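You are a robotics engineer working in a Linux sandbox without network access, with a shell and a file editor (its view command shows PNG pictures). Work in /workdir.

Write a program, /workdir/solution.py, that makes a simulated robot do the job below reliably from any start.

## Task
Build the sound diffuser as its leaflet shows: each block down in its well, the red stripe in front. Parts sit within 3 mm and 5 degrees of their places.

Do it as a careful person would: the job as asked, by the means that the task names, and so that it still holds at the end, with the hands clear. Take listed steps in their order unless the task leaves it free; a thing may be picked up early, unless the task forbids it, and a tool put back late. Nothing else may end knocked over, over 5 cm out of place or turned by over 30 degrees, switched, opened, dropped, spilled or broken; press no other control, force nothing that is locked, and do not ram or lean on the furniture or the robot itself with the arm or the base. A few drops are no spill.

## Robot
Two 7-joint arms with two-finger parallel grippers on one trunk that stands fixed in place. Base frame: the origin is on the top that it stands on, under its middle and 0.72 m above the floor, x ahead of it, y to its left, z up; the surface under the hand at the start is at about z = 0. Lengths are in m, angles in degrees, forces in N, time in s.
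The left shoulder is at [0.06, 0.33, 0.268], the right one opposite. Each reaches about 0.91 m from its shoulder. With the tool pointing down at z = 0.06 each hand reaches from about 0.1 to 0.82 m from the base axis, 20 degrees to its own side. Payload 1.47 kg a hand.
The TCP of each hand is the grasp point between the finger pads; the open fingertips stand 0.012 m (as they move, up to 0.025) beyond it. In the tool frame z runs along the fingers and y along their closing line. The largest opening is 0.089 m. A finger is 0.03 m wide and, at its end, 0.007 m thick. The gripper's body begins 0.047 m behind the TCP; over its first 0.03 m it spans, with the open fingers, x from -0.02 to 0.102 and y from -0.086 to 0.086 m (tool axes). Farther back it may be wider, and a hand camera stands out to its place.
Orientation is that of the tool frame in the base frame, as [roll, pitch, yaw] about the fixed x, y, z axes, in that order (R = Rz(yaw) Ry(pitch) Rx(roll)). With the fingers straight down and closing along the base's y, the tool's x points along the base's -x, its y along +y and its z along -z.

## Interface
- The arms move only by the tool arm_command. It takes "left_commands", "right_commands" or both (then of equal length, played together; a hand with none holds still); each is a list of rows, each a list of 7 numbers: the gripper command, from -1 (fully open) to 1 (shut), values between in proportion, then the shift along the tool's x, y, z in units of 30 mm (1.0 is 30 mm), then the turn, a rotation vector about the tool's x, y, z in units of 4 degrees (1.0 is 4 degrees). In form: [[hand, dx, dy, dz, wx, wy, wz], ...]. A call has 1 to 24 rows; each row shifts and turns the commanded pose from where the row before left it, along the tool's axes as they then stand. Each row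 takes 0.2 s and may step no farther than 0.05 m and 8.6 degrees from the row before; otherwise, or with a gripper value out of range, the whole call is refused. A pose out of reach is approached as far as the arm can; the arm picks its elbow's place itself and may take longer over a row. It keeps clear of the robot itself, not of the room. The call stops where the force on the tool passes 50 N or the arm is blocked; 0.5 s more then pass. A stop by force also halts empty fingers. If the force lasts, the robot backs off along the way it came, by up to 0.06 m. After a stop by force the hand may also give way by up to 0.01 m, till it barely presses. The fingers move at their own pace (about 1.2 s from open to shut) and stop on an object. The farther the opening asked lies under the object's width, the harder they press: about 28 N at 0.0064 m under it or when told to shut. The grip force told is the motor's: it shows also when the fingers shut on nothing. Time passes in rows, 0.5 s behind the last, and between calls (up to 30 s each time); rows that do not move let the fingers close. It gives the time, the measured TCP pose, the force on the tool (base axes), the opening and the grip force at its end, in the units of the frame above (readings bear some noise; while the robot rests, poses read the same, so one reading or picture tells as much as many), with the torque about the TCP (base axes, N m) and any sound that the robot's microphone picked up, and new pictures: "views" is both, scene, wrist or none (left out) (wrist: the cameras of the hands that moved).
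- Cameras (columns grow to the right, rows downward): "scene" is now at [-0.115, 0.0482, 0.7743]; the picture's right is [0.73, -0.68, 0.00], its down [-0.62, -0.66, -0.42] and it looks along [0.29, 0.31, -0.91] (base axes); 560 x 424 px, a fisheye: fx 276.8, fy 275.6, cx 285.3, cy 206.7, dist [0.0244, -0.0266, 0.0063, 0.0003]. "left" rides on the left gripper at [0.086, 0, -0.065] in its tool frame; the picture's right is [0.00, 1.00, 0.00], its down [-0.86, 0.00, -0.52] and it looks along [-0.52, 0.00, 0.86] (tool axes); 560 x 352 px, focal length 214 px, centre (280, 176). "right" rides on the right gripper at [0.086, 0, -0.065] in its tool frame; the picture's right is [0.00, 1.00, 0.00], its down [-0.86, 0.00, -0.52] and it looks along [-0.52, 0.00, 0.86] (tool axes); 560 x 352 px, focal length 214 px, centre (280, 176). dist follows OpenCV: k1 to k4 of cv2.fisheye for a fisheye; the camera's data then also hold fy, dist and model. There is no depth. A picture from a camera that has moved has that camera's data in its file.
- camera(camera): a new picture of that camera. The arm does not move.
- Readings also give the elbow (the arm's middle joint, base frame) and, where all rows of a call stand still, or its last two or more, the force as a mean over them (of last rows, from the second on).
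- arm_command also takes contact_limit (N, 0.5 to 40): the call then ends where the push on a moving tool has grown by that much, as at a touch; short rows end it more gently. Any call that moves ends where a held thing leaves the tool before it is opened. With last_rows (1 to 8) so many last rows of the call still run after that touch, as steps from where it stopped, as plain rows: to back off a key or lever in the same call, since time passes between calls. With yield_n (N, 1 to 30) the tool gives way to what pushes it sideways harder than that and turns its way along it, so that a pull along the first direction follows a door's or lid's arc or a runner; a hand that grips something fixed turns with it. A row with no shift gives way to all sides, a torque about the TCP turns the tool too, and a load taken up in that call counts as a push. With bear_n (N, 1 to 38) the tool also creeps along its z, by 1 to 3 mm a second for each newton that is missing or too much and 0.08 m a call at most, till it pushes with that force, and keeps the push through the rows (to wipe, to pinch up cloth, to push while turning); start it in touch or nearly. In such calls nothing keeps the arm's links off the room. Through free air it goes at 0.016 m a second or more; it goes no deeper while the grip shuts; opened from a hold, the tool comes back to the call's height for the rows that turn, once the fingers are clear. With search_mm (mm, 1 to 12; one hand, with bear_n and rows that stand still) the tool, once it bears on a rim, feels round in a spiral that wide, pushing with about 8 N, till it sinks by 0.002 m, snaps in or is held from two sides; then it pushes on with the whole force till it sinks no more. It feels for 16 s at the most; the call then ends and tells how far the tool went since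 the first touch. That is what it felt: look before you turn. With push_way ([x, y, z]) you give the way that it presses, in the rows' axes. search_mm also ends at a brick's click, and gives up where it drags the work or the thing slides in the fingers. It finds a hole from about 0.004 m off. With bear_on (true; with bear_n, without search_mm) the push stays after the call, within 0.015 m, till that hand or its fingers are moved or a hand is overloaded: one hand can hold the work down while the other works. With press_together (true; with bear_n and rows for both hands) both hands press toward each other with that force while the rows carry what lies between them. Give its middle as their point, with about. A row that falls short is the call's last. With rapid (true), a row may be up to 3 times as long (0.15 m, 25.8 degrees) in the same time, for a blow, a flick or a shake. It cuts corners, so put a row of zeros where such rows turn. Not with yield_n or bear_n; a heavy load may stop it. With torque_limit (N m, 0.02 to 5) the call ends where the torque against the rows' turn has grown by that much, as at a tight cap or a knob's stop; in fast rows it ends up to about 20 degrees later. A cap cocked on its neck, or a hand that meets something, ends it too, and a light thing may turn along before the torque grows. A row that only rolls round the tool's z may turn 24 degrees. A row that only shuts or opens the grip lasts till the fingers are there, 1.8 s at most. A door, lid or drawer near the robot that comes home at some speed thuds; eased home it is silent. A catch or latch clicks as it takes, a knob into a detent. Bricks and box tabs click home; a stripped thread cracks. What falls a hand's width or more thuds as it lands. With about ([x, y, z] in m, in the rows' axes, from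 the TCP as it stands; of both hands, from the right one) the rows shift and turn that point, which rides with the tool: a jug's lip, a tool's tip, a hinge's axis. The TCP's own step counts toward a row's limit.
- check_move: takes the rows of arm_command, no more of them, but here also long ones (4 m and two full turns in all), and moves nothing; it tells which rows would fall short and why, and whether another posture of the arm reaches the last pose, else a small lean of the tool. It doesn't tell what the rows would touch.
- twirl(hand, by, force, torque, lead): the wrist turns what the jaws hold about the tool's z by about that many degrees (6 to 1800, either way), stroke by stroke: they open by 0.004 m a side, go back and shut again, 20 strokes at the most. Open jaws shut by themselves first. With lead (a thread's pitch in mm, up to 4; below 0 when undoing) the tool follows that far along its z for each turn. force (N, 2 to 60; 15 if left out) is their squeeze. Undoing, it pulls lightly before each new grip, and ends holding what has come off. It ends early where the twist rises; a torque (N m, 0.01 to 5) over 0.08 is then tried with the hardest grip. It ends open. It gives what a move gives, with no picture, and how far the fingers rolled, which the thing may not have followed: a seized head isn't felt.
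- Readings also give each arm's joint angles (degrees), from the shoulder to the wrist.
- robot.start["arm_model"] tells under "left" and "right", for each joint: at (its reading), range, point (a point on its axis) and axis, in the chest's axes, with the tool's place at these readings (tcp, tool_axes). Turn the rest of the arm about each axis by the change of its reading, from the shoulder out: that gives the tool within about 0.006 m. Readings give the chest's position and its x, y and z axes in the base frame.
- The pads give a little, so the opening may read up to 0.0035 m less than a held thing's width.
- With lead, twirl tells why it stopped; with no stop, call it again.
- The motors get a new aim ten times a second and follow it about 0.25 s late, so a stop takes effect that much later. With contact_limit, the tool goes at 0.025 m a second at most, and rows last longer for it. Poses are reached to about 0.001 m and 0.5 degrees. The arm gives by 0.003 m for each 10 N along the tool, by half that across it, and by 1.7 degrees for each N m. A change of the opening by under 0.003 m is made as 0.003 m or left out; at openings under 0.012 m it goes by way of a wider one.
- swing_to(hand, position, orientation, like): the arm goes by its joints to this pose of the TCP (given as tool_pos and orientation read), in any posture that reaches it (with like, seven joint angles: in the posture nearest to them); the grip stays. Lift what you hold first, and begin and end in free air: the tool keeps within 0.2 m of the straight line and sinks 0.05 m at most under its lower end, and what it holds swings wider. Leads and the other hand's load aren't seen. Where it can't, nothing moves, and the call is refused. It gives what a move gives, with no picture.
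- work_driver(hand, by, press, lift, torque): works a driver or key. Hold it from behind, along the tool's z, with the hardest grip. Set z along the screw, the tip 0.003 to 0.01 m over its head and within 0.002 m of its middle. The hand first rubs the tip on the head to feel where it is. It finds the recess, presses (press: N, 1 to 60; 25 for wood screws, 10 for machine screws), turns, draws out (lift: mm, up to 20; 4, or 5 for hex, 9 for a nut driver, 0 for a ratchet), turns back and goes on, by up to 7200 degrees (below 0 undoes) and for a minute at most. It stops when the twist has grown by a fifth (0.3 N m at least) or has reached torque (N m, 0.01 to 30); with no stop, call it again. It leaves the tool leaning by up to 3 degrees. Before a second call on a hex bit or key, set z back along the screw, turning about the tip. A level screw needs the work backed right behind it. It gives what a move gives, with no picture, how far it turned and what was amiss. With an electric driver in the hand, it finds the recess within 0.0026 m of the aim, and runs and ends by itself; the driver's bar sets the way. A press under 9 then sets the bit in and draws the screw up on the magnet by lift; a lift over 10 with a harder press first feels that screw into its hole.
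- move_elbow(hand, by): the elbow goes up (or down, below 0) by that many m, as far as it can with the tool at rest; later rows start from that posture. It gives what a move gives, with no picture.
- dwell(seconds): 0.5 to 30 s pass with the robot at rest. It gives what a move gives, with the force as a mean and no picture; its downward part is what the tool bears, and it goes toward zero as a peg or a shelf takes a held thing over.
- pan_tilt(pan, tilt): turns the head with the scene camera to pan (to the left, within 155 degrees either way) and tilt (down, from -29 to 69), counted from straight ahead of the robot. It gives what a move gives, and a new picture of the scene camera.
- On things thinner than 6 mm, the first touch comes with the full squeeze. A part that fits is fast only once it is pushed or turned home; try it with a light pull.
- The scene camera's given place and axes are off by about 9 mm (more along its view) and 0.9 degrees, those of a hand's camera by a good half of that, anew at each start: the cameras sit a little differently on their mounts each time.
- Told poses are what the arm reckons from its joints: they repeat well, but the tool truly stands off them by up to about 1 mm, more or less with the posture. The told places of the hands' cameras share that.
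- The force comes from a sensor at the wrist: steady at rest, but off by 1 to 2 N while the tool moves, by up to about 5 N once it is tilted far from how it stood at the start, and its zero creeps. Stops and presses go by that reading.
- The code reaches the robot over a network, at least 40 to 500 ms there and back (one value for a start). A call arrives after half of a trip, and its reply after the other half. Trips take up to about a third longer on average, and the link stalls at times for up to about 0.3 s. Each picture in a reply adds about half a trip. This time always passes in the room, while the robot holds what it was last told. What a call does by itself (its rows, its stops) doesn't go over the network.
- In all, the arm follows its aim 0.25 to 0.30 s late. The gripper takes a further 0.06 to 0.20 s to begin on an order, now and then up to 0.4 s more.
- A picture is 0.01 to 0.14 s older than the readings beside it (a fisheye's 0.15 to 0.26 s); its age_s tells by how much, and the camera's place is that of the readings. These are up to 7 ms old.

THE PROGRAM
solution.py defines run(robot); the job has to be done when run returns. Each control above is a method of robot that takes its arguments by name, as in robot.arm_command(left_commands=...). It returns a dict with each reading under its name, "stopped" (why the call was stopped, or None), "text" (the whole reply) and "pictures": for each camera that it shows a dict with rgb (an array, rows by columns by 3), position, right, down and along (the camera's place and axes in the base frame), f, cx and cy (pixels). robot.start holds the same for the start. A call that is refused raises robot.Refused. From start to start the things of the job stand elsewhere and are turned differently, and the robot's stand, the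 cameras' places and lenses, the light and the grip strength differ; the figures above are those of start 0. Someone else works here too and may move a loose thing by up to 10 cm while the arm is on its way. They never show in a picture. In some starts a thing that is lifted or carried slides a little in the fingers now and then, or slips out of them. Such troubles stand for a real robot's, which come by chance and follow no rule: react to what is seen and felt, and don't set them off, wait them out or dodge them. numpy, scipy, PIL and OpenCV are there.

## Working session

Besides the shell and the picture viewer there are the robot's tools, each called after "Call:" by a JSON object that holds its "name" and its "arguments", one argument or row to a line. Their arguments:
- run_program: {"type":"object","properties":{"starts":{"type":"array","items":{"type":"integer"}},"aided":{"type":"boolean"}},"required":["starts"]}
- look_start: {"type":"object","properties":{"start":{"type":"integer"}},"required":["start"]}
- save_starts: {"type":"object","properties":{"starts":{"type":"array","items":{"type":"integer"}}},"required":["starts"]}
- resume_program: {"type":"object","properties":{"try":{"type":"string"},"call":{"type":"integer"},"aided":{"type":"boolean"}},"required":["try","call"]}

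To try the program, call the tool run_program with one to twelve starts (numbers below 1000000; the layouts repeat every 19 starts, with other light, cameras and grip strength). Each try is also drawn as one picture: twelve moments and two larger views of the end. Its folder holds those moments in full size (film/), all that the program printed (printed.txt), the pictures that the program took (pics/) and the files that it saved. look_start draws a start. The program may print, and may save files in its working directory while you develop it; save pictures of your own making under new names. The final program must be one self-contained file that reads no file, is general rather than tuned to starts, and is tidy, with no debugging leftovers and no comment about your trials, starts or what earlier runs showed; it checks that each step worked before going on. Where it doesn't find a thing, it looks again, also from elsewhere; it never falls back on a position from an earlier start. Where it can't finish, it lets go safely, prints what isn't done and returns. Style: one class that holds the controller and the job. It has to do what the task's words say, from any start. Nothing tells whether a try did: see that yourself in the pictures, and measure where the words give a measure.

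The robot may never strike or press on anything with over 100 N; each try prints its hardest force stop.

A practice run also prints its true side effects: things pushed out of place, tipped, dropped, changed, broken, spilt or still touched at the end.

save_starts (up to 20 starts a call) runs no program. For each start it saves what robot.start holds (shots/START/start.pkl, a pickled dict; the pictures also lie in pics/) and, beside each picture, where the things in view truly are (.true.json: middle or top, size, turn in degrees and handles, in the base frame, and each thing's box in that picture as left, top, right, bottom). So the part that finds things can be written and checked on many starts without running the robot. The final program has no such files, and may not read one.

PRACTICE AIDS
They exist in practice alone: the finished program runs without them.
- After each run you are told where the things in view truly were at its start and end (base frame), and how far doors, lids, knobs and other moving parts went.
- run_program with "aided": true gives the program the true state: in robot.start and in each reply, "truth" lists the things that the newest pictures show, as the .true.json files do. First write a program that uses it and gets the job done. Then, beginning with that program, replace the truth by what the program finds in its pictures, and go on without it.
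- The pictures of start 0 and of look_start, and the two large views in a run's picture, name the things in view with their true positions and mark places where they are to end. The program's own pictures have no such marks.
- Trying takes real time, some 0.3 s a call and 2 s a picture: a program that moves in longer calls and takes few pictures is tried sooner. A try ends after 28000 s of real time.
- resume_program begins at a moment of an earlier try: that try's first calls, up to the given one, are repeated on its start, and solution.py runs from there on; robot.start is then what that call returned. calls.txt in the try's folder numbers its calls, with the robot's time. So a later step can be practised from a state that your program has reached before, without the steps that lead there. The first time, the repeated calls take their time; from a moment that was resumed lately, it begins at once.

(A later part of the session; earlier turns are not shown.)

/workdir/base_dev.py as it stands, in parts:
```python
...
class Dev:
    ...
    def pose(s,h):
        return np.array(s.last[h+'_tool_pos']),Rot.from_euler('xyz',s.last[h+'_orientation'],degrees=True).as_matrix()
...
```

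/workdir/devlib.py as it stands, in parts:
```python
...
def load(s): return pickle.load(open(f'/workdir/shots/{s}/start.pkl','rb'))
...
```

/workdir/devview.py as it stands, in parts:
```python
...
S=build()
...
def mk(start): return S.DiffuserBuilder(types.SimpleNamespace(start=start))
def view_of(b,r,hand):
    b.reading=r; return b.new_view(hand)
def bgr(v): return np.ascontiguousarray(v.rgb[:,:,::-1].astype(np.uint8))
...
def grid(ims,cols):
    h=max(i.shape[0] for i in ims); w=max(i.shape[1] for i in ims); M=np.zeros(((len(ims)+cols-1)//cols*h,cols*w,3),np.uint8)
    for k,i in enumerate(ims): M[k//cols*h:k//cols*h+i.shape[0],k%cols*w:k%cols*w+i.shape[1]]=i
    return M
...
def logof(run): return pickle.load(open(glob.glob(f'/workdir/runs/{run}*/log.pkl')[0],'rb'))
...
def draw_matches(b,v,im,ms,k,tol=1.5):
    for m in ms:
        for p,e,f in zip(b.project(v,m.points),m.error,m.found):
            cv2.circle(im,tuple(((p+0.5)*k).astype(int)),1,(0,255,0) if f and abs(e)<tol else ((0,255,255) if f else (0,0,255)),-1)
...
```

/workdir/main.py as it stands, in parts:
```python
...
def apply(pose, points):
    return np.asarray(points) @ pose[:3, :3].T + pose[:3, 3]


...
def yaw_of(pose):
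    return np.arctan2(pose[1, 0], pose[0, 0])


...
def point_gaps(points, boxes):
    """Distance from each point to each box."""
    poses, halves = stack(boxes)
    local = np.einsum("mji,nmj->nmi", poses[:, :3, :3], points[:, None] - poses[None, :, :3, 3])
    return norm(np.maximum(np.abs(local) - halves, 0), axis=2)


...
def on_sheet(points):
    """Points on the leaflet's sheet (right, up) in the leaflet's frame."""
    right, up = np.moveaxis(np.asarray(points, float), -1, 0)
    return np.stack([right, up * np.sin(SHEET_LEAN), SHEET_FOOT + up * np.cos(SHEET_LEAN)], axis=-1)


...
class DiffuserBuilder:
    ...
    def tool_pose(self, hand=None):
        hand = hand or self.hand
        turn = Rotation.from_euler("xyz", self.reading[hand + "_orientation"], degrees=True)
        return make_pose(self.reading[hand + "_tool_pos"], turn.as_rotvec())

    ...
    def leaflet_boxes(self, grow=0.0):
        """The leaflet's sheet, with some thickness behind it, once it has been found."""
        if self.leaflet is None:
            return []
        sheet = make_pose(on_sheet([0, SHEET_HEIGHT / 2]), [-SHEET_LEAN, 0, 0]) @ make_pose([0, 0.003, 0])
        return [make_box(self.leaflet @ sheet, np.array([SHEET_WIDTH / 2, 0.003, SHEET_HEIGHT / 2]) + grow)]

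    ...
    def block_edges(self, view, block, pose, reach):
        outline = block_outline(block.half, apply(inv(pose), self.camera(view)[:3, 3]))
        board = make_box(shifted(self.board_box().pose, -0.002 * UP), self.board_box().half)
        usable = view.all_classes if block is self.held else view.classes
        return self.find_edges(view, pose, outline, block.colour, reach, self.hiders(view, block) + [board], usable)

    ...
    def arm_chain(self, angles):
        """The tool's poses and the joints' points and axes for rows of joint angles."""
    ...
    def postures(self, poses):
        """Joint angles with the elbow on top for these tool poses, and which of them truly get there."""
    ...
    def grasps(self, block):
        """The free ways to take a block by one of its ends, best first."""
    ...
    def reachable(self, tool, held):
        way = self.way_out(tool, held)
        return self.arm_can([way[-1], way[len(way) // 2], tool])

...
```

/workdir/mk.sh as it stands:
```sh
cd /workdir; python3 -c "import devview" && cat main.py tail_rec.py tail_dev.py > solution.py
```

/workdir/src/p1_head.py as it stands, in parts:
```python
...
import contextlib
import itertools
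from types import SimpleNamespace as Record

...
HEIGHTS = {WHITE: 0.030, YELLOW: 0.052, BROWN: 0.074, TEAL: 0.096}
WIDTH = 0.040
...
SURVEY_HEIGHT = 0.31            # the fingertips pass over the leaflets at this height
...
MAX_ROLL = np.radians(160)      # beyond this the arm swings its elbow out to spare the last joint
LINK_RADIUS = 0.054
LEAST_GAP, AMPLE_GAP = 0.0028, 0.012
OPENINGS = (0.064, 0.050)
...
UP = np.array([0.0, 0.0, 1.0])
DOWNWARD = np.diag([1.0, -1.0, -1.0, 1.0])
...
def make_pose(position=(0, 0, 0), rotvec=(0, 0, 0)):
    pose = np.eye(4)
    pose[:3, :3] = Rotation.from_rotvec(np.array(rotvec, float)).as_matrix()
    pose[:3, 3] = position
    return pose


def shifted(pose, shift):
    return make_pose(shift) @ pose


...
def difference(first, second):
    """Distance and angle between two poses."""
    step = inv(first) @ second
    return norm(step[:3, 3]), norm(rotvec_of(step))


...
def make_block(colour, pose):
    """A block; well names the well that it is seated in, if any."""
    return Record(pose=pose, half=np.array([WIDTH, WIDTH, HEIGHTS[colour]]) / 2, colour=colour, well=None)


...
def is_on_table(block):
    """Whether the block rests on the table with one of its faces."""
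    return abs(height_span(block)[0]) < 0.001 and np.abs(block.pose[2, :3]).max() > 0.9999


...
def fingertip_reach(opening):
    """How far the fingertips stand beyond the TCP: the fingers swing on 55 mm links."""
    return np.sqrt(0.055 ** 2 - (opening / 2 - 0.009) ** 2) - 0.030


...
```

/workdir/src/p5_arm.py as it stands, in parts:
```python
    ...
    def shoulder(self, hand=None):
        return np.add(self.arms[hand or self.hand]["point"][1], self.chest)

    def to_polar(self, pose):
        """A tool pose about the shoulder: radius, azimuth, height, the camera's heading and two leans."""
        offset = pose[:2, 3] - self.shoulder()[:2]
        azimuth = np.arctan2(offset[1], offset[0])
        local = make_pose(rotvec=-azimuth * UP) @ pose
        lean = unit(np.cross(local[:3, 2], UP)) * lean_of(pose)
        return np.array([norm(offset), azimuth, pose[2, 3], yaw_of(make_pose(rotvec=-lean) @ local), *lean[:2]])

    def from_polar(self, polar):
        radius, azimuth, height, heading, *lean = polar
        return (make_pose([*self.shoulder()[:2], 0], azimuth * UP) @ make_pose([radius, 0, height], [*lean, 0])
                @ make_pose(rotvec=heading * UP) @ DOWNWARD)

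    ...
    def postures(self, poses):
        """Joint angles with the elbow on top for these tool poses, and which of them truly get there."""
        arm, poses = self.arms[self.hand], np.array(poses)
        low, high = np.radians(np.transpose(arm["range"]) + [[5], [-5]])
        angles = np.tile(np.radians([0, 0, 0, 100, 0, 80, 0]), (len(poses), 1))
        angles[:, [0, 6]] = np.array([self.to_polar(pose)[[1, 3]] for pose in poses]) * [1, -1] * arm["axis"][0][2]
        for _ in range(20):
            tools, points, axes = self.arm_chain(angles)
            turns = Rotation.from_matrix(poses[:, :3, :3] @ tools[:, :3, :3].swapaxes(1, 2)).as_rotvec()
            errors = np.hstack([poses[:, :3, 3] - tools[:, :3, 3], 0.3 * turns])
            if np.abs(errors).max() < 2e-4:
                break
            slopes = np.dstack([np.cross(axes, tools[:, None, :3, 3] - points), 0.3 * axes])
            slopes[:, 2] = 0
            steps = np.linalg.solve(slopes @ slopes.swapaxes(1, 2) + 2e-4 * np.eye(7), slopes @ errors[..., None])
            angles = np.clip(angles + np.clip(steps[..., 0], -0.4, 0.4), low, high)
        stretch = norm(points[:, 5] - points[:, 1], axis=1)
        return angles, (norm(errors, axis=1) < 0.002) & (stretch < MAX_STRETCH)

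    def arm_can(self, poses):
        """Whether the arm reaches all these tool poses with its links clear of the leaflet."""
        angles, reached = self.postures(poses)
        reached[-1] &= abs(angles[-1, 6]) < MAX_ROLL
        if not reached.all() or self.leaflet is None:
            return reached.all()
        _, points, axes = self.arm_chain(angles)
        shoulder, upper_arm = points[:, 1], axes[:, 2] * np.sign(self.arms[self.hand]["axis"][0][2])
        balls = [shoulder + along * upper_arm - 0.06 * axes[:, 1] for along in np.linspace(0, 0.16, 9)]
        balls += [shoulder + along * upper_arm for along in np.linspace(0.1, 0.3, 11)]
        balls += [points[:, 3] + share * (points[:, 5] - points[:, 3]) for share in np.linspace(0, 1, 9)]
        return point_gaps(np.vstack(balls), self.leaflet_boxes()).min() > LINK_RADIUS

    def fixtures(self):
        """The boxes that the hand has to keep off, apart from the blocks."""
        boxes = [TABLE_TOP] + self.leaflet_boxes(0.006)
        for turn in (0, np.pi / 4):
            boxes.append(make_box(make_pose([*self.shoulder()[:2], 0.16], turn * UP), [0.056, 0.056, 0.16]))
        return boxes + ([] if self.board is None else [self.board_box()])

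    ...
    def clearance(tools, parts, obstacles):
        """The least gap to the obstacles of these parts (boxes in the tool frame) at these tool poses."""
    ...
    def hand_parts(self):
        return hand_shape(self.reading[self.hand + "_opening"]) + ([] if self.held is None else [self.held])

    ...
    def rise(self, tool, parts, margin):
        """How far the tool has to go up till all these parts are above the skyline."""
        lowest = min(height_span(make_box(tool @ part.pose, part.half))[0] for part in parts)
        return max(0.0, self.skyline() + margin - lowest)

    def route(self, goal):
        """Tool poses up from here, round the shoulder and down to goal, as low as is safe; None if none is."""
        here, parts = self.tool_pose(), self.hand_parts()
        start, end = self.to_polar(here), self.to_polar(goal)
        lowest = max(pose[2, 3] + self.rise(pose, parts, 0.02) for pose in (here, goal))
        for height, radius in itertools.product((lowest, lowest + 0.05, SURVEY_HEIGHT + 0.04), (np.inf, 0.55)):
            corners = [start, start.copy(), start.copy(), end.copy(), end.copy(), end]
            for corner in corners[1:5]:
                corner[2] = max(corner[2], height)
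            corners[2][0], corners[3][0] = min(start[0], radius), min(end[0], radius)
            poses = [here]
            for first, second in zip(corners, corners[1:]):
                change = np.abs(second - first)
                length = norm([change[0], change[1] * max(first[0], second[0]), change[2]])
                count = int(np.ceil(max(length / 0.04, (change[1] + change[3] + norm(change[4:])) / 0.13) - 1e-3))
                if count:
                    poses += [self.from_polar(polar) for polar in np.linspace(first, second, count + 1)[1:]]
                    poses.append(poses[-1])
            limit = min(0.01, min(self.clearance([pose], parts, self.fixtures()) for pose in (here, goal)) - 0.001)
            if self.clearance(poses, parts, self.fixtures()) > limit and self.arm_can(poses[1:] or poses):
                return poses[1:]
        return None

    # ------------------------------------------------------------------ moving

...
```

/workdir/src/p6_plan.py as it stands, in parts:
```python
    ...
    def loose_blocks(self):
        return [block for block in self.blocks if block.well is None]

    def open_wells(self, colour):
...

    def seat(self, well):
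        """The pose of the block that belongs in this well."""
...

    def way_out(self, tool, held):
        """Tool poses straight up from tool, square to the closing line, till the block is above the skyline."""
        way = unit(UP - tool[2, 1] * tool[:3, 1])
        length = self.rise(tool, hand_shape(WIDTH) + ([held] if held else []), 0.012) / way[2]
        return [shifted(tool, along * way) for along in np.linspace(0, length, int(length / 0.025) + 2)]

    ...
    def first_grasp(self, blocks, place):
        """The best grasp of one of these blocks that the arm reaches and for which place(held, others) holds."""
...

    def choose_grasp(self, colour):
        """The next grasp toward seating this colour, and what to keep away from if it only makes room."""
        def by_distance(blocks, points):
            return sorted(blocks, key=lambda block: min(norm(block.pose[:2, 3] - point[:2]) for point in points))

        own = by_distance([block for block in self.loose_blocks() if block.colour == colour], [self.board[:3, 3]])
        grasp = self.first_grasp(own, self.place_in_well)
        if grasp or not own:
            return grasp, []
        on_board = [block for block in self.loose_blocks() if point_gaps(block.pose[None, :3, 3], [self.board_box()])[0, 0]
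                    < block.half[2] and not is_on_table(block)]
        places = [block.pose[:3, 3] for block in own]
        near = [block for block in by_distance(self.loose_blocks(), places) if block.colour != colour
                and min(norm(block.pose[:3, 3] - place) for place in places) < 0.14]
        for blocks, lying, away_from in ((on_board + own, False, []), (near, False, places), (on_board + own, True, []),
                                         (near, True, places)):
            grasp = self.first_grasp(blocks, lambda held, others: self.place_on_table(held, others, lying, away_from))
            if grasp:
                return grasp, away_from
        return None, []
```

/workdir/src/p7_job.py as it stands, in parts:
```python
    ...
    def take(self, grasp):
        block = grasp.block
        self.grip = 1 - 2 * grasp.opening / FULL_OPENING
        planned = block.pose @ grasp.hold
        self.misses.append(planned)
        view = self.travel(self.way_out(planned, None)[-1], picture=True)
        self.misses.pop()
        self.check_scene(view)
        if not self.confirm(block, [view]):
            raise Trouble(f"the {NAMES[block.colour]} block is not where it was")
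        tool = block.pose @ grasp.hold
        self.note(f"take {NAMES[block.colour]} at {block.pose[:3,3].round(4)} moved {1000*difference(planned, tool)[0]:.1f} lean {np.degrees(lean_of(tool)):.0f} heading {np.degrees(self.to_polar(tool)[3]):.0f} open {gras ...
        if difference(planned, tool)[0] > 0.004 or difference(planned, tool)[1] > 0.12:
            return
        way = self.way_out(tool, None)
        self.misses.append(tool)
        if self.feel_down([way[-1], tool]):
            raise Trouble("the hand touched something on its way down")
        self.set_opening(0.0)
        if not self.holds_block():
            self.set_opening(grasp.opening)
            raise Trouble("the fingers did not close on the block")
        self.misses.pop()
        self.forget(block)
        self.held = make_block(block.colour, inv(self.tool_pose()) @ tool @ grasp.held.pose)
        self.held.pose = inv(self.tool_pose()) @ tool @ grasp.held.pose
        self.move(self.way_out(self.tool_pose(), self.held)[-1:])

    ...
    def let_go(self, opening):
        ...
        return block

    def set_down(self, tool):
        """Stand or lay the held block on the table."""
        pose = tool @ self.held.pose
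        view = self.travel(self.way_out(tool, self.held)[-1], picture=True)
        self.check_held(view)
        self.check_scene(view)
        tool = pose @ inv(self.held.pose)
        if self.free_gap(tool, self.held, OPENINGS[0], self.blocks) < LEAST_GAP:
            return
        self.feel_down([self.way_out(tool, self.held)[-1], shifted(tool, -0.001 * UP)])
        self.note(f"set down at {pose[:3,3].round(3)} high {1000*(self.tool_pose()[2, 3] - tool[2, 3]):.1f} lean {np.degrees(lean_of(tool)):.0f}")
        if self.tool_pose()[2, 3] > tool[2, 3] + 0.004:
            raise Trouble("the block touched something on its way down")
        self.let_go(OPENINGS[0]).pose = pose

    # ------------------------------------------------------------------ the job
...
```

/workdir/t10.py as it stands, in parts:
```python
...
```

View /workdir/tmp/a.png

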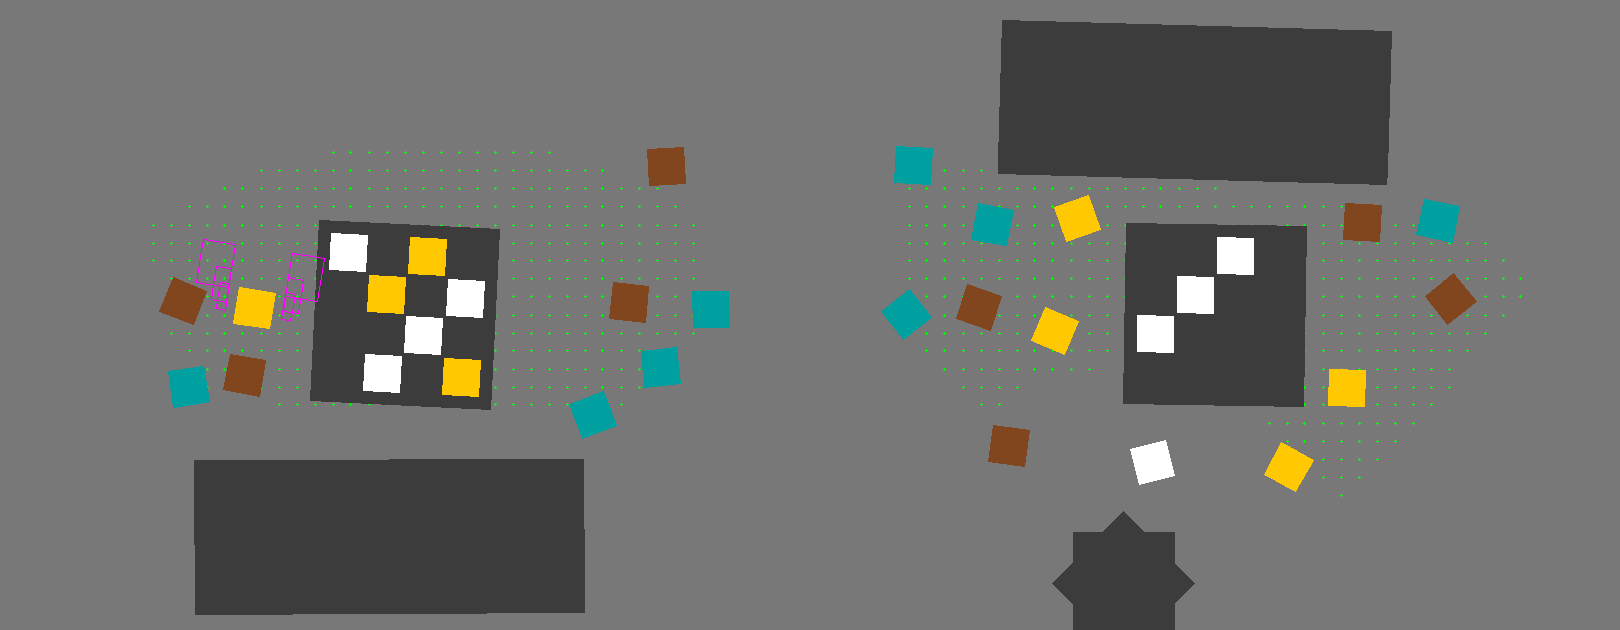

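```bash
cd /workdir; python3 - <<'EOF'
p='/workdir/src/p6_plan.py'; s=open(p).read()
a=s.index("    def choose_grasp")
s=s[:a]+'''    def choose_grasp(self, colour):
        """The next grasp toward seating this colour, and the places to keep away from if it only makes room."""
        def distance(block, points):
            return min(norm(block.pose[:2, 3] - point[:2]) for point in points)

        loose = sorted(self.loose_blocks(), key=lambda block: distance(block, [self.shoulder()]))
        own = [block for block in loose if block.colour == colour]
        if not own:
            return None, []
        places = [block.pose[:3, 3] for block in own] + [self.seat(well)[:3, 3] for well in self.open_wells(colour)]
        movable = [block for block in loose if block.moves < 3]
        cramped = [block for block in own if distance(block, [self.shoulder()]) < 0.2]      # easier while wells are empty
        awkward = [block for block in movable if block.colour == colour or not is_on_table(block)]
        near = sorted((block for block in movable if block.colour != colour and distance(block, places) < 0.14),
                      key=lambda block: distance(block, places[:len(own)]))
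        for blocks, goal, away_from in ((cramped, "well", []), (cramped, "standing", []), (own, "well", []),
                                        (awkward, "standing", []), (near, "standing", places),
                                        (awkward, "lying", []), (near, "lying", places)):
            on_table = functools.partial(self.place_on_table, lying=goal == "lying", away_from=away_from)
            grasp = self.first_grasp(blocks, self.place_in_well if goal == "well" else on_table)
            if grasp:
                return grasp, away_from
        return None, []
'''
open(p,'w').write(s)
p='/workdir/src/p1_head.py'; s=open(p).read()
s=s.replace("import itertools\n","import functools\nimport itertools\n")
s=s.replace('''    """A block; well names the well that it is seated in, if any."""
    return Record(pose=pose, half=np.array([WIDTH, WIDTH, HEIGHTS[colour]]) / 2, colour=colour, well=None)''','''    """A block, with the well that it is seated in, if any, and how often it has been put aside."""
    return Record(pose=pose, half=np.array([WIDTH, WIDTH, HEIGHTS[colour]]) / 2, colour=colour, well=None, moves=0)''')
open(p,'w').write(s)
p='/workdir/src/p5_arm.py'; s=open(p).read()
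s=s.replace("+ [[5], [-5]])","+ [[3], [-3]])")
open(p,'w').write(s)
p='/workdir/src/p7_job.py'; s=open(p).read()
s=s.replace('''        self.held = make_block(block.colour, inv(self.tool_pose()) @ tool @ grasp.held.pose)
        self.held.pose = inv(self.tool_pose()) @ tool @ grasp.held.pose
''','''        self.held, block.pose = block, inv(self.tool_pose()) @ tool @ grasp.held.pose
''')
s=s.replace('''        self.let_go(OPENINGS[0]).pose = pose
''','''        block = self.let_go(OPENINGS[0])
        block.pose, block.moves = pose, block.moves + 1
''')
open(p,'w').write(s)
EOF
python3 t10.py; bash mk.sh
```

```text
011_start0 403 10s w0/64/14 w0/64/14 w0/64/14 w14/64/11 y0/50/28 y0/64/28 y0/64/28 y50/64/18>[0.68 0.27] y0/64/28 b0/64/28 b0/50/28 b0/64/18 b0/64/18 t0/64/28 t0/64/28 t0/64/28 t0/64/28
012_start14 454 8s w7/50/11 w0/64/14 w0/64/14 w0/64/14 y0/64/18 y0/64/28 y0/50/28 y0/64/28 b0/64/28 b14/64/28 b0/64/18 b0/64/18 t0/64/28 t0/64/28 t0/64/28 t0/64/28
012_start5 391 9s w0/50/14 w0/64/14 w0/64/11 w7/64/11 y0/64/28 y0/64/28 y0/64/28 b0/64/14>[0.62 0.56] y0/64/28 b0/64/28 b0/64/28 b0/64/18 b0/64/18 t0/64/28 t0/64/28 t0/64/28 t0/64/28
012_start9 452 8s w0/64/14 w0/64/14 w0/64/14 w0/64/14 y0/64/28 y0/64/28 y0/64/28 y0/64/28 b0/64/28 b0/64/28 b0/64/18 b0/64/18 t0/64/28 t0/64/18 t0/64/28 t0/64/28
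012_start16 400 11s w30/64/11>[ 0.26 -0.67] w22/64/11>[ 0.3  -0.13] w0/64/14 w0/64/14 w0/64/14 w0/64/14 y0/64/28 y0/64/28 y0/64/28 y0/64/28 b7/64/28 b0/50/28 b0/64/18 b0/64/18 t0/64/28 t0/64/28 t0/64/28 t0/64/28
```

Call:
{"name": "run_program", "arguments": {
  "starts": [0],
  "aided": true
}}

```text
start 0: the program ran to its end; ended at 187 s after 67 calls; force stops 0; side effects: none; picture: runs/013_start0/film.png
truly, at the start (base frame, m): diffuser board middle [0.484, 0.367, 0.019], turned 87.0 degrees; white diffuser block middle [0.693, 0.285, 0.015], turned 169.0 degrees; white diffuser block middle [0.655, 0.55, 0.015], turned 127.0 degrees; white diffuser block middle [0.609, 0.195, 0.015], turned 108.0 degrees; white diffuser block middle [0.709, 0.673, 0.015], turned 85.0 degrees; yellow diffuser block middle [0.482, 0.196, 0.026], turned 46.0 degrees; yellow diffuser block middle [0.685, 0.476, 0.026], turned -49.0 degrees; yellow diffuser block middle [0.414, 0.223, 0.026], turned 86.0 degrees; yellow diffuser block middle [0.503, 0.533, 0.026], turned 81.0 degrees; brown diffuser block middle [0.509, 0.118, 0.037], turned 83.0 degrees; brown diffuser block middle [0.429, 0.544, 0.037], turned 79.0 degrees; brown diffuser block middle [0.66, 0.076, 0.037], turned 92.0 degrees; brown diffuser block middle [0.511, 0.612, 0.037], turned 68.0 degrees; teal diffuser block middle [0.384, 0.157, 0.048], turned 110.0 degrees; teal diffuser block middle [0.501, 0.027, 0.048], turned 91.0 degrees; teal diffuser block middle [0.416, 0.607, 0.048], turned 100.0 degrees
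truly, at the end (base frame, m): diffuser board middle [0.484, 0.367, 0.019], turned 87.0 degrees; white diffuser block middle [0.473, 0.346, 0.041], turned 177.0 degrees; white diffuser block middle [0.431, 0.392, 0.041], turned 87.0 degrees; white diffuser block middle [0.514, 0.299, 0.041], turned 87.0 degrees; white diffuser block middle [0.709, 0.673, 0.015], turned 85.0 degrees; yellow diffuser block middle [0.482, 0.196, 0.026], turned 46.0 degrees; yellow diffuser block middle [0.685, 0.476, 0.026], turned -49.0 degrees; yellow diffuser block middle [0.414, 0.223, 0.026], turned 86.0 degrees; yellow diffuser block middle [0.503, 0.533, 0.026], turned 81.0 degrees; brown diffuser block middle [0.509, 0.118, 0.037], turned 83.0 degrees; brown diffuser block middle [0.429, 0.544, 0.037], turned 79.0 degrees; brown diffuser block middle [0.66, 0.076, 0.037], turned 92.0 degrees; brown diffuser block middle [0.511, 0.612, 0.037], turned 68.0 degrees; teal diffuser block middle [0.384, 0.157, 0.048], turned 110.0 degrees; teal diffuser block middle [0.501, 0.027, 0.048], turned 91.0 degrees; teal diffuser block middle [0.437, 0.083, 0.048], turned 97.0 degrees
Looking again: the hand touched something on its way down.
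Looking again: no free way to the next pose.
Looking again: no free way to the next pose.
Looking again: no free way to the next pose.
Looking again: no free way to the next pose.
Looking again: no free way to the next pose.
Looking again: no free way to the next pose.
Looking again: no free way to the next pose.
Looking again: no free way to the next pose.
Looking again: no free way to the next pose.
Looking again: no free way to the next pose.
Looking again: no free way to the next pose.
Looking again: no free way to the next pose.
Looking again: no free way to the next pose.
Looking again: no free way to the next pose.
Looking again: no free way to the next pose.
Looking again: no free way to the next pose.
Looking again: no free way to the next pose.
Looking again: no free way to the next pose.
Looking again: no free way to the next pose.
Looking again: no free way to the next pose.
Looking again: no free way to the next pose.
Looking again: no free way to the next pose.
Looking again: no free way to the next pose.
Looking again: no free way to the next pose.
Looking again: no free way to the next pose.
Not done: 1 white, 4 yellow, 4 brown, 4 teal blocks are not in their wells.
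cpu 13
```

```bash
cd /workdir; cut -c1-190 $(ls -d runs/* | tail -1)/notes.txt | head -70
```

```text
[60] take white at [0.61  0.195 0.015] moved 0.7 lean 0 heading 32 open 0.064 cost -0.82
[72] held [ 0.3 -0.3 -0.6] [0.  2.6 0. ] share 0.75 n 48
[72] board [-0.1  0.1] [  1.  53.   1. 120.]
[80] insert (0, 1) high -0.8 off [-0.4  0.1] F [-0.8, 0.0, 1.5] stopped in row 4 (left hand): it sank and bears again, or is held from two sides; the commanded pose is now the measured one
[87] take white at [0.6937 0.2849 0.015 ] moved 0.6 lean 0 heading 83 open 0.064 cost -0.82
[100] held [-0.5  0.2 -0.8] [ 0.  0. -0.] share 0.81 n 48
[100] board [-0.1 -0.1] [  1.    65.     0.99 127.  ]
[108] insert (1, 2) high -1.0 off [-0.2 -0.1] F [-0.3, -0.3, 0.9] stopped in row 4 (left hand): it sank and bears again, or is held from two sides; the commanded pose is now the measured one
[118] take white at [0.6563 0.5506 0.015 ] moved 0.2 lean 0 heading -73 open 0.064 cost -0.82
[131] held [-0.5  0.9 -5.9] [-0.   0.5  0. ] share 0.98 n 48
[131] board [0.4 0. ] [  1.  65.   1. 116.]
[139] insert (2, 3) high -0.9 off [-0.4 -0.5] F [-0.5, 0.2, 1.3] stopped in row 4 (left hand): it sank and bears again, or is held from two sides; the commanded pose is now the measured one
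[147] take white at [0.7093 0.6728 0.015 ] moved 0.7 lean 14 heading -33 open 0.064 cost -0.40
```

```bash
cd /workdir; cat > calls.py <<'EOF'
import sys
from devview import *
L=logof(sys.argv[1]); t0,t1=float(sys.argv[2]),float(sys.argv[3])
for i,(n,k,r) in enumerate(L):
    if not isinstance(r,dict) or not (t0<=r.get('time_s',-1)<=t1): continue
    h=k.get('hand') or ('left' if 'left_commands' in k else 'right')
    rows=k.get(h+'_commands',[]); o=''.join(' %s=%s'%(a[:4],v) for a,v in k.items() if a in('contact_limit','bear_n'))
    print(i,r['time_s'],n[:5],len(rows),o,'P' if r.get('pictures') else '',r[h+'_tool_pos'],[round(x) for x in r[h+'_orientation']],'F',r[h+'_contact_force'],'o',r[h+'_opening'],'j',[round(x) for x in r[h+'_joint angles']],(r['stopped'] or '')[:int(sys.argv[4]) if len(sys.argv)>4 else 70])
EOF
python3 calls.py 013 140 165 200
```

```text
38 140.6 arm_c 1   [0.431, 0.3914, 0.0706] [-180, 1, -93] F [-0.1, 0.1, 0.1] o 0.05 j [-24, -1, 14, 148, 0, 33, -102] 
39 146.7 arm_c 22  P [0.7039, 0.6744, 0.1349] [180, -14, -6] F [-0.2, 0.3, 0.2] o 0.0639 j [-30, 51, 0, 61, 10, 58, -41] 
40 151.7 arm_c 6  cont=5.0  [0.7049, 0.6733, 0.0579] [-180, -14, -5] F [0.2, 0.4, -0.2] o 0.0639 j [-30, 56, 0, 65, 11, 48, -41] stopped in row 6 (left hand): the arm was blocked (upper arm on something outside); the commanded pose is now the measured one
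41 153.3 arm_c 2   [0.7048, 0.6738, 0.1384] [-180, -14, -5] F [-0.2, 0.4, 0.2] o 0.0639 j [-30, 50, 0, 61, 10, 58, -40] 
42 154.6 arm_c 1   [0.705, 0.6736, 0.1399] [-180, -14, -5] F [0.0, 0.1, 0.1] o 0.0639 j [-30, 50, 0, 61, 10, 58, -40] 
43 155.8 arm_c 1   [0.705, 0.6736, 0.1398] [-180, -14, -5] F [0.1, 0.1, 0.2] o 0.0639 j [-30, 50, 0, 61, 10, 58, -40] 
44 157.1 arm_c 1   [0.705, 0.6736, 0.1398] [-180, -14, -5] F [0.1, 0.1, 0.1] o 0.0639 j [-30, 50, 0, 61, 10, 58, -40] 
45 158.4 arm_c 1   [0.705, 0.6736, 0.1398] [-180, -14, -5] F [0.0, 0.1, 0.1] o 0.0639 j [-30, 50, 0, 61, 10, 58, -40] 
46 159.7 arm_c 1   [0.705, 0.6736, 0.1398] [-180, -14, -5] F [0.2, 0.1, 0.1] o 0.0639 j [-30, 50, 0, 61, 10, 58, -40] 
47 161.0 arm_c 1   [0.705, 0.6736, 0.1398] [-180, -14, -5] F [0.1, 0.1, 0.1] o 0.0639 j [-30, 50, 0, 61, 10, 58, -40] 
48 162.2 arm_c 1   [0.705, 0.6736, 0.1398] [-180, -14, -5] F [0.1, 0.1, 0.0] o 0.0639 j [-30, 50, 0, 61, 10, 58, -40] 
49 163.5 arm_c 1   [0.705, 0.6736, 0.1398] [-180, -14, -5] F [0.1, 0.1, 0.1] o 0.0639 j [-30, 50, 0, 61, 10, 58, -40] 
50 164.8 arm_c 1   [0.705, 0.6736, 0.1398] [-180, -14, -5] F [0.1, 0.1, 0.1] o 0.0639 j [-30, 50, 0, 61, 10, 58, -40] 
```

```bash
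cd /workdir; cat > t12.py <<'EOF'
from devview import *
L=logof('013'); st=pickle.load(open(glob.glob('runs/013*/state.pkl')[0],'rb')); b=mk(L[0][2]); vars(b).update(st)
print(b.leaflet[:3,3],np.degrees(S.yaw_of(b.leaflet)), S.apply(b.leaflet,S.on_sheet([[-.21,.297],[.21,.297]])))
def gaps(q):
    _,P,A=b.arm_chain(np.radians([q])); sh=P[:,1]; up=-A[:,2]
    o=[S.point_gaps(sh+a*up-0.06*A[:,1],b.leaflet_boxes())[0,0] for a in np.linspace(0,.16,9)]
    c=[S.point_gaps(sh+a*up,b.leaflet_boxes())[0,0] for a in np.linspace(.1,.3,11)]
    return 'offset %.3f at %d centre %.3f at %d'%(min(o),np.argmin(o),min(c),np.argmin(c))
print(L[40][2]['left_joint angles'],gaps(L[40][2]['left_joint angles']))
for az,j2 in [(45,54),(35,56),(25,58.5),(12,59),(0,70),(-12,77)]: print(az,j2,gaps([-az,j2,0,65,0,50,0]))
b.reading=L[41][2]
for g in b.grasps([k for k in b.loose_blocks() if k.colour==S.WHITE][0])[:40]:
    T=g.block.pose@g.hold
    if b.reachable(T,g.held): q=np.degrees(b.postures([T])[0][0]); print(q.round(1),gaps(q))
EOF
python3 t12.py; grep -h "blocked" runs/00*/printed.txt | cut -c1-220 | head
```

```text
[0.3268 0.3845 0.    ] 90.14556697981007 [[0.1789 0.1741 0.2622]
 [0.1778 0.5941 0.2622]]
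[-29.9, 55.8, -0.1, 64.6, 10.8, 48.3, -41.3] offset 0.059 at 3 centre 0.077 at 0
45 54 offset 0.057 at 3 centre 0.088 at 0
35 56 offset 0.057 at 3 centre 0.079 at 0
25 58.5 offset 0.057 at 4 centre 0.071 at 0
12 59 offset 0.060 at 4 centre 0.067 at 0
0 70 offset 0.047 at 5 centre 0.047 at 0
-12 77 offset 0.037 at 6 centre 0.033 at 1
[-30.   57.3   0.   65.   11.   46.7 138.2] offset 0.057 at 3 centre 0.074 at 0
[-30.   57.    0.   65.   10.9  47.  138.3] offset 0.057 at 3 centre 0.075 at 0
[-22.4  58.8   0.   62.3 -25.3  51.2  77.3] offset 0.057 at 4 centre 0.069 at 0
[ -22.4   58.9    0.    62.3  -25.3   51.2 -102.7] offset 0.057 at 4 centre 0.069 at 0
right t 28.1 err [-14.2  11.7  -4.8] [ -8.66   7.52 -26.41] j [-34.2, 56.5, 98.6, 107.2, -55.9, 62.0, -167.0] F [-1.1, -0.5, -1.6] stopped in row 10 (right hand): the arm was blocked (upper arm on something outside); the
45 [-44.3, 54.3, -2.2, 29.9, 2.0, 58.3, -0.7] [0.6342, 0.9038, 0.3588] stopped in row 4 (left hand): the arm was blocked (upper arm on something outsid
35 [-34.9, 56.1, -0.5, 25.6, 0.7, 60.9, -0.2] [0.7236, 0.795, 0.3637] stopped in row 3 (left hand): the arm was blocked (upper arm on something outsid
25 [-25.2, 58.5, 0.9, 25.6, -1.2, 58.2, 0.7] [0.8039, 0.6771, 0.3396] stopped in row 5 (left hand): the arm was blocked (upper arm on something outsid
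12 [-12.8, 54.6, 2.3, 31.4, -2.2, 56.5, 0.6] [0.8582, 0.5003, 0.3469] stopped in row 5 (left hand): the arm was blocked (upper arm on something outsid
0 [0.1, 74.9, -0.6, 20.6, 0.6, 46.9, -0.1] [0.9156, 0.3292, 0.1895] stopped in row 8 (left hand): the arm was blocked (upper arm on something outsid
-12 [11.6, 69.2, 1.2, 33.8, -1.2, 39.4, 0.5] [0.8957, 0.152, 0.1725] stopped in row 5 (left hand): the arm was blocked (upper arm on something outsid
-25 [24.9, 77.5, 0.6, 21.9, -1.0, 42.4, 0.4] [0.8399, -0.0331, 0.153] stopped in row 7 (left hand): the arm was blocked (upper arm on something outsid
-35 [35.7, 69.6, -1.0, 35.8, 0.8, 36.7, 0.3] [0.7584, -0.1642, 0.157] stopped in row 8 (left hand): the arm was blocked (upper arm on something outsid
```

```bash
cd /workdir; python3 - <<'EOF'
p='/workdir/src/p5_arm.py'; s=open(p).read()
a=s.index("    def arm_can"); e=s.index("    def fixtures")
s=s[:a]+'''    def arm_can(self, poses):
        """Whether the arm reaches all these tool poses, its links clear of the leaflet, and can stay at the last."""
        angles, reached = self.postures(poses)
        if not reached.all() or abs(angles[-1, 6]) > MAX_ROLL:
            return False
        _, points, axes = self.arm_chain(angles)
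        shoulder, upper_arm = points[:, 1], axes[:, 2] * np.sign(self.arms[self.hand]["axis"][0][2])
        links = [(shoulder - 0.06 * axes[:, 1], 0.16 * upper_arm, 0.066), (shoulder + 0.1 * upper_arm, 0.2 * upper_arm, 0.057),
                 (points[:, 3], points[:, 5] - points[:, 3], 0.07)]
        return self.leaflet is None or all(
            point_gaps(np.vstack([start + share * length for share in np.linspace(0, 1, 11)]), self.leaflet_boxes()).min()
            > radius for start, length, radius in links)

'''+s[e:]
a=s.index("    def route"); e=s.index("    # ------------------------------------------------------------------ moving")
s=s[:a]+'''    def route(self, goal):
        """Tool poses up from here, round the shoulder and down to goal, as low as is safe; None if none is."""
        def lifted(pose):
            return shifted(pose, UP * self.rise(pose, parts, 0.015))

        here, parts = self.tool_pose(), self.hand_parts()
        ends = np.array([self.to_polar(lifted(pose)) for pose in (here, goal)])
        detours = [[]]
        for height, radius in itertools.product((0.0, 0.25, SURVEY_HEIGHT + 0.05), (np.inf, 0.55)):
            detours.append([[np.clip(end[0], 0.3, radius), end[1], max(end[2], height), *end[3:]] for end in ends])
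        for detour in detours:
            corners, poses = np.array([ends[0], *detour, ends[1]]), []
            for first, second in zip(corners, corners[1:]):
                change = np.abs(second - first)
                length = norm([change[0], change[1] * max(first[0], second[0]), change[2]])
                count = int(np.ceil(max(length / 0.042, (change[1] + change[3] + norm(change[4:])) / 0.14)))
                poses += [lifted(self.from_polar(polar)) for polar in np.linspace(first, second, count + 1)[1:]]
            checked = poses[1:] + [goal]
            if self.clearance(checked, parts, self.fixtures()) > LEAST_GAP and self.arm_can(checked):
                rising = [lifted(here)] * 2 if difference(here, lifted(here))[0] > 0.004 else []
                return rising + poses + [goal]
        return None

'''+s[e:]
open(p,'w').write(s)
p='/workdir/src/p6_plan.py'; s=open(p).read()
s=s.replace("([held] if held else []), 0.012)","([held] if held else []), 0.02)")
open(p,'w').write(s)
p='/workdir/src/p1_head.py'; s=open(p).read()
s=s.replace("LINK_RADIUS = 0.054\n","")
open(p,'w').write(s)
EOF
python3 t10.py
cat > t13.py <<'EOF'
from devview import *
L=logof('013'); st=pickle.load(open(glob.glob('runs/013*/state.pkl')[0],'rb')); b=mk(L[0][2]); vars(b).update(st); b.blocks=[]
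R=[r for n,k,r in L[1:] if r.get('pictures') and r['left_opening']<0.045]; ims=[]
for r in R[:3]+R[4:5]:
    b.held=S.make_block(S.WHITE,np.linalg.inv(S.make_pose([0,0,0.015-0.0145])@S.DOWNWARD@S.make_pose([0,0,-S.fingertip_reach(.04)])))
    v=view_of(b,r,'left'); k=3; im=cv2.resize(bgr(v),None,fx=k,fy=k,interpolation=cv2.INTER_CUBIC)
    draw_matches(b,v,im,[b.block_edges(v,b.held,v.tool@b.held.pose,4)],k)
    ims.append(im[330:870,620:1060])
cv2.imwrite('tmp/a.png',grid(ims,4))
EOF
python3 t13.py
```

```text
011_start0 403 8s w0/64/14 w0/64/14 w0/64/14 y0/64/28>[0.68 0.27](3s) STUCK
012_start14 454 8s w7/50/11 w0/64/14 w0/64/14 w0/64/14 y0/64/18 y0/64/28 y0/50/28 y0/64/28 b0/64/28 b14/64/28 b0/64/18 b0/64/18 t0/64/28 t0/64/28 t0/64/28 t0/64/28
012_start5 391 10s w0/50/14 w0/64/14 w0/64/11 w14/64/11 y0/64/28 y0/64/28 y0/64/28 b0/64/14>[0.62 0.56] y0/64/28 b0/64/28 b0/64/28 b0/64/18 b0/64/18 t0/64/28 t0/64/28 t0/64/28 t0/64/28
012_start9 452 8s w0/64/14 w0/64/14 w0/64/14 w0/64/14 y0/64/28 y0/64/28 y0/64/28 y0/64/28 b0/64/28 b0/64/28 b0/64/18 b0/64/18 t0/64/28 t0/64/18 t0/64/28 t0/64/28
012_start16 400 11s w30/64/11>[ 0.26 -0.67](2s) w22/64/11>[ 0.3  -0.13] w0/64/14 w0/64/14 w0/64/14 w0/64/14 y0/64/28 y0/64/28 y0/64/28 y0/64/28 b7/64/28 b0/50/28 b0/64/18 b0/64/18 t0/64/28 t0/64/28 t0/64/28 t0/64/28
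```

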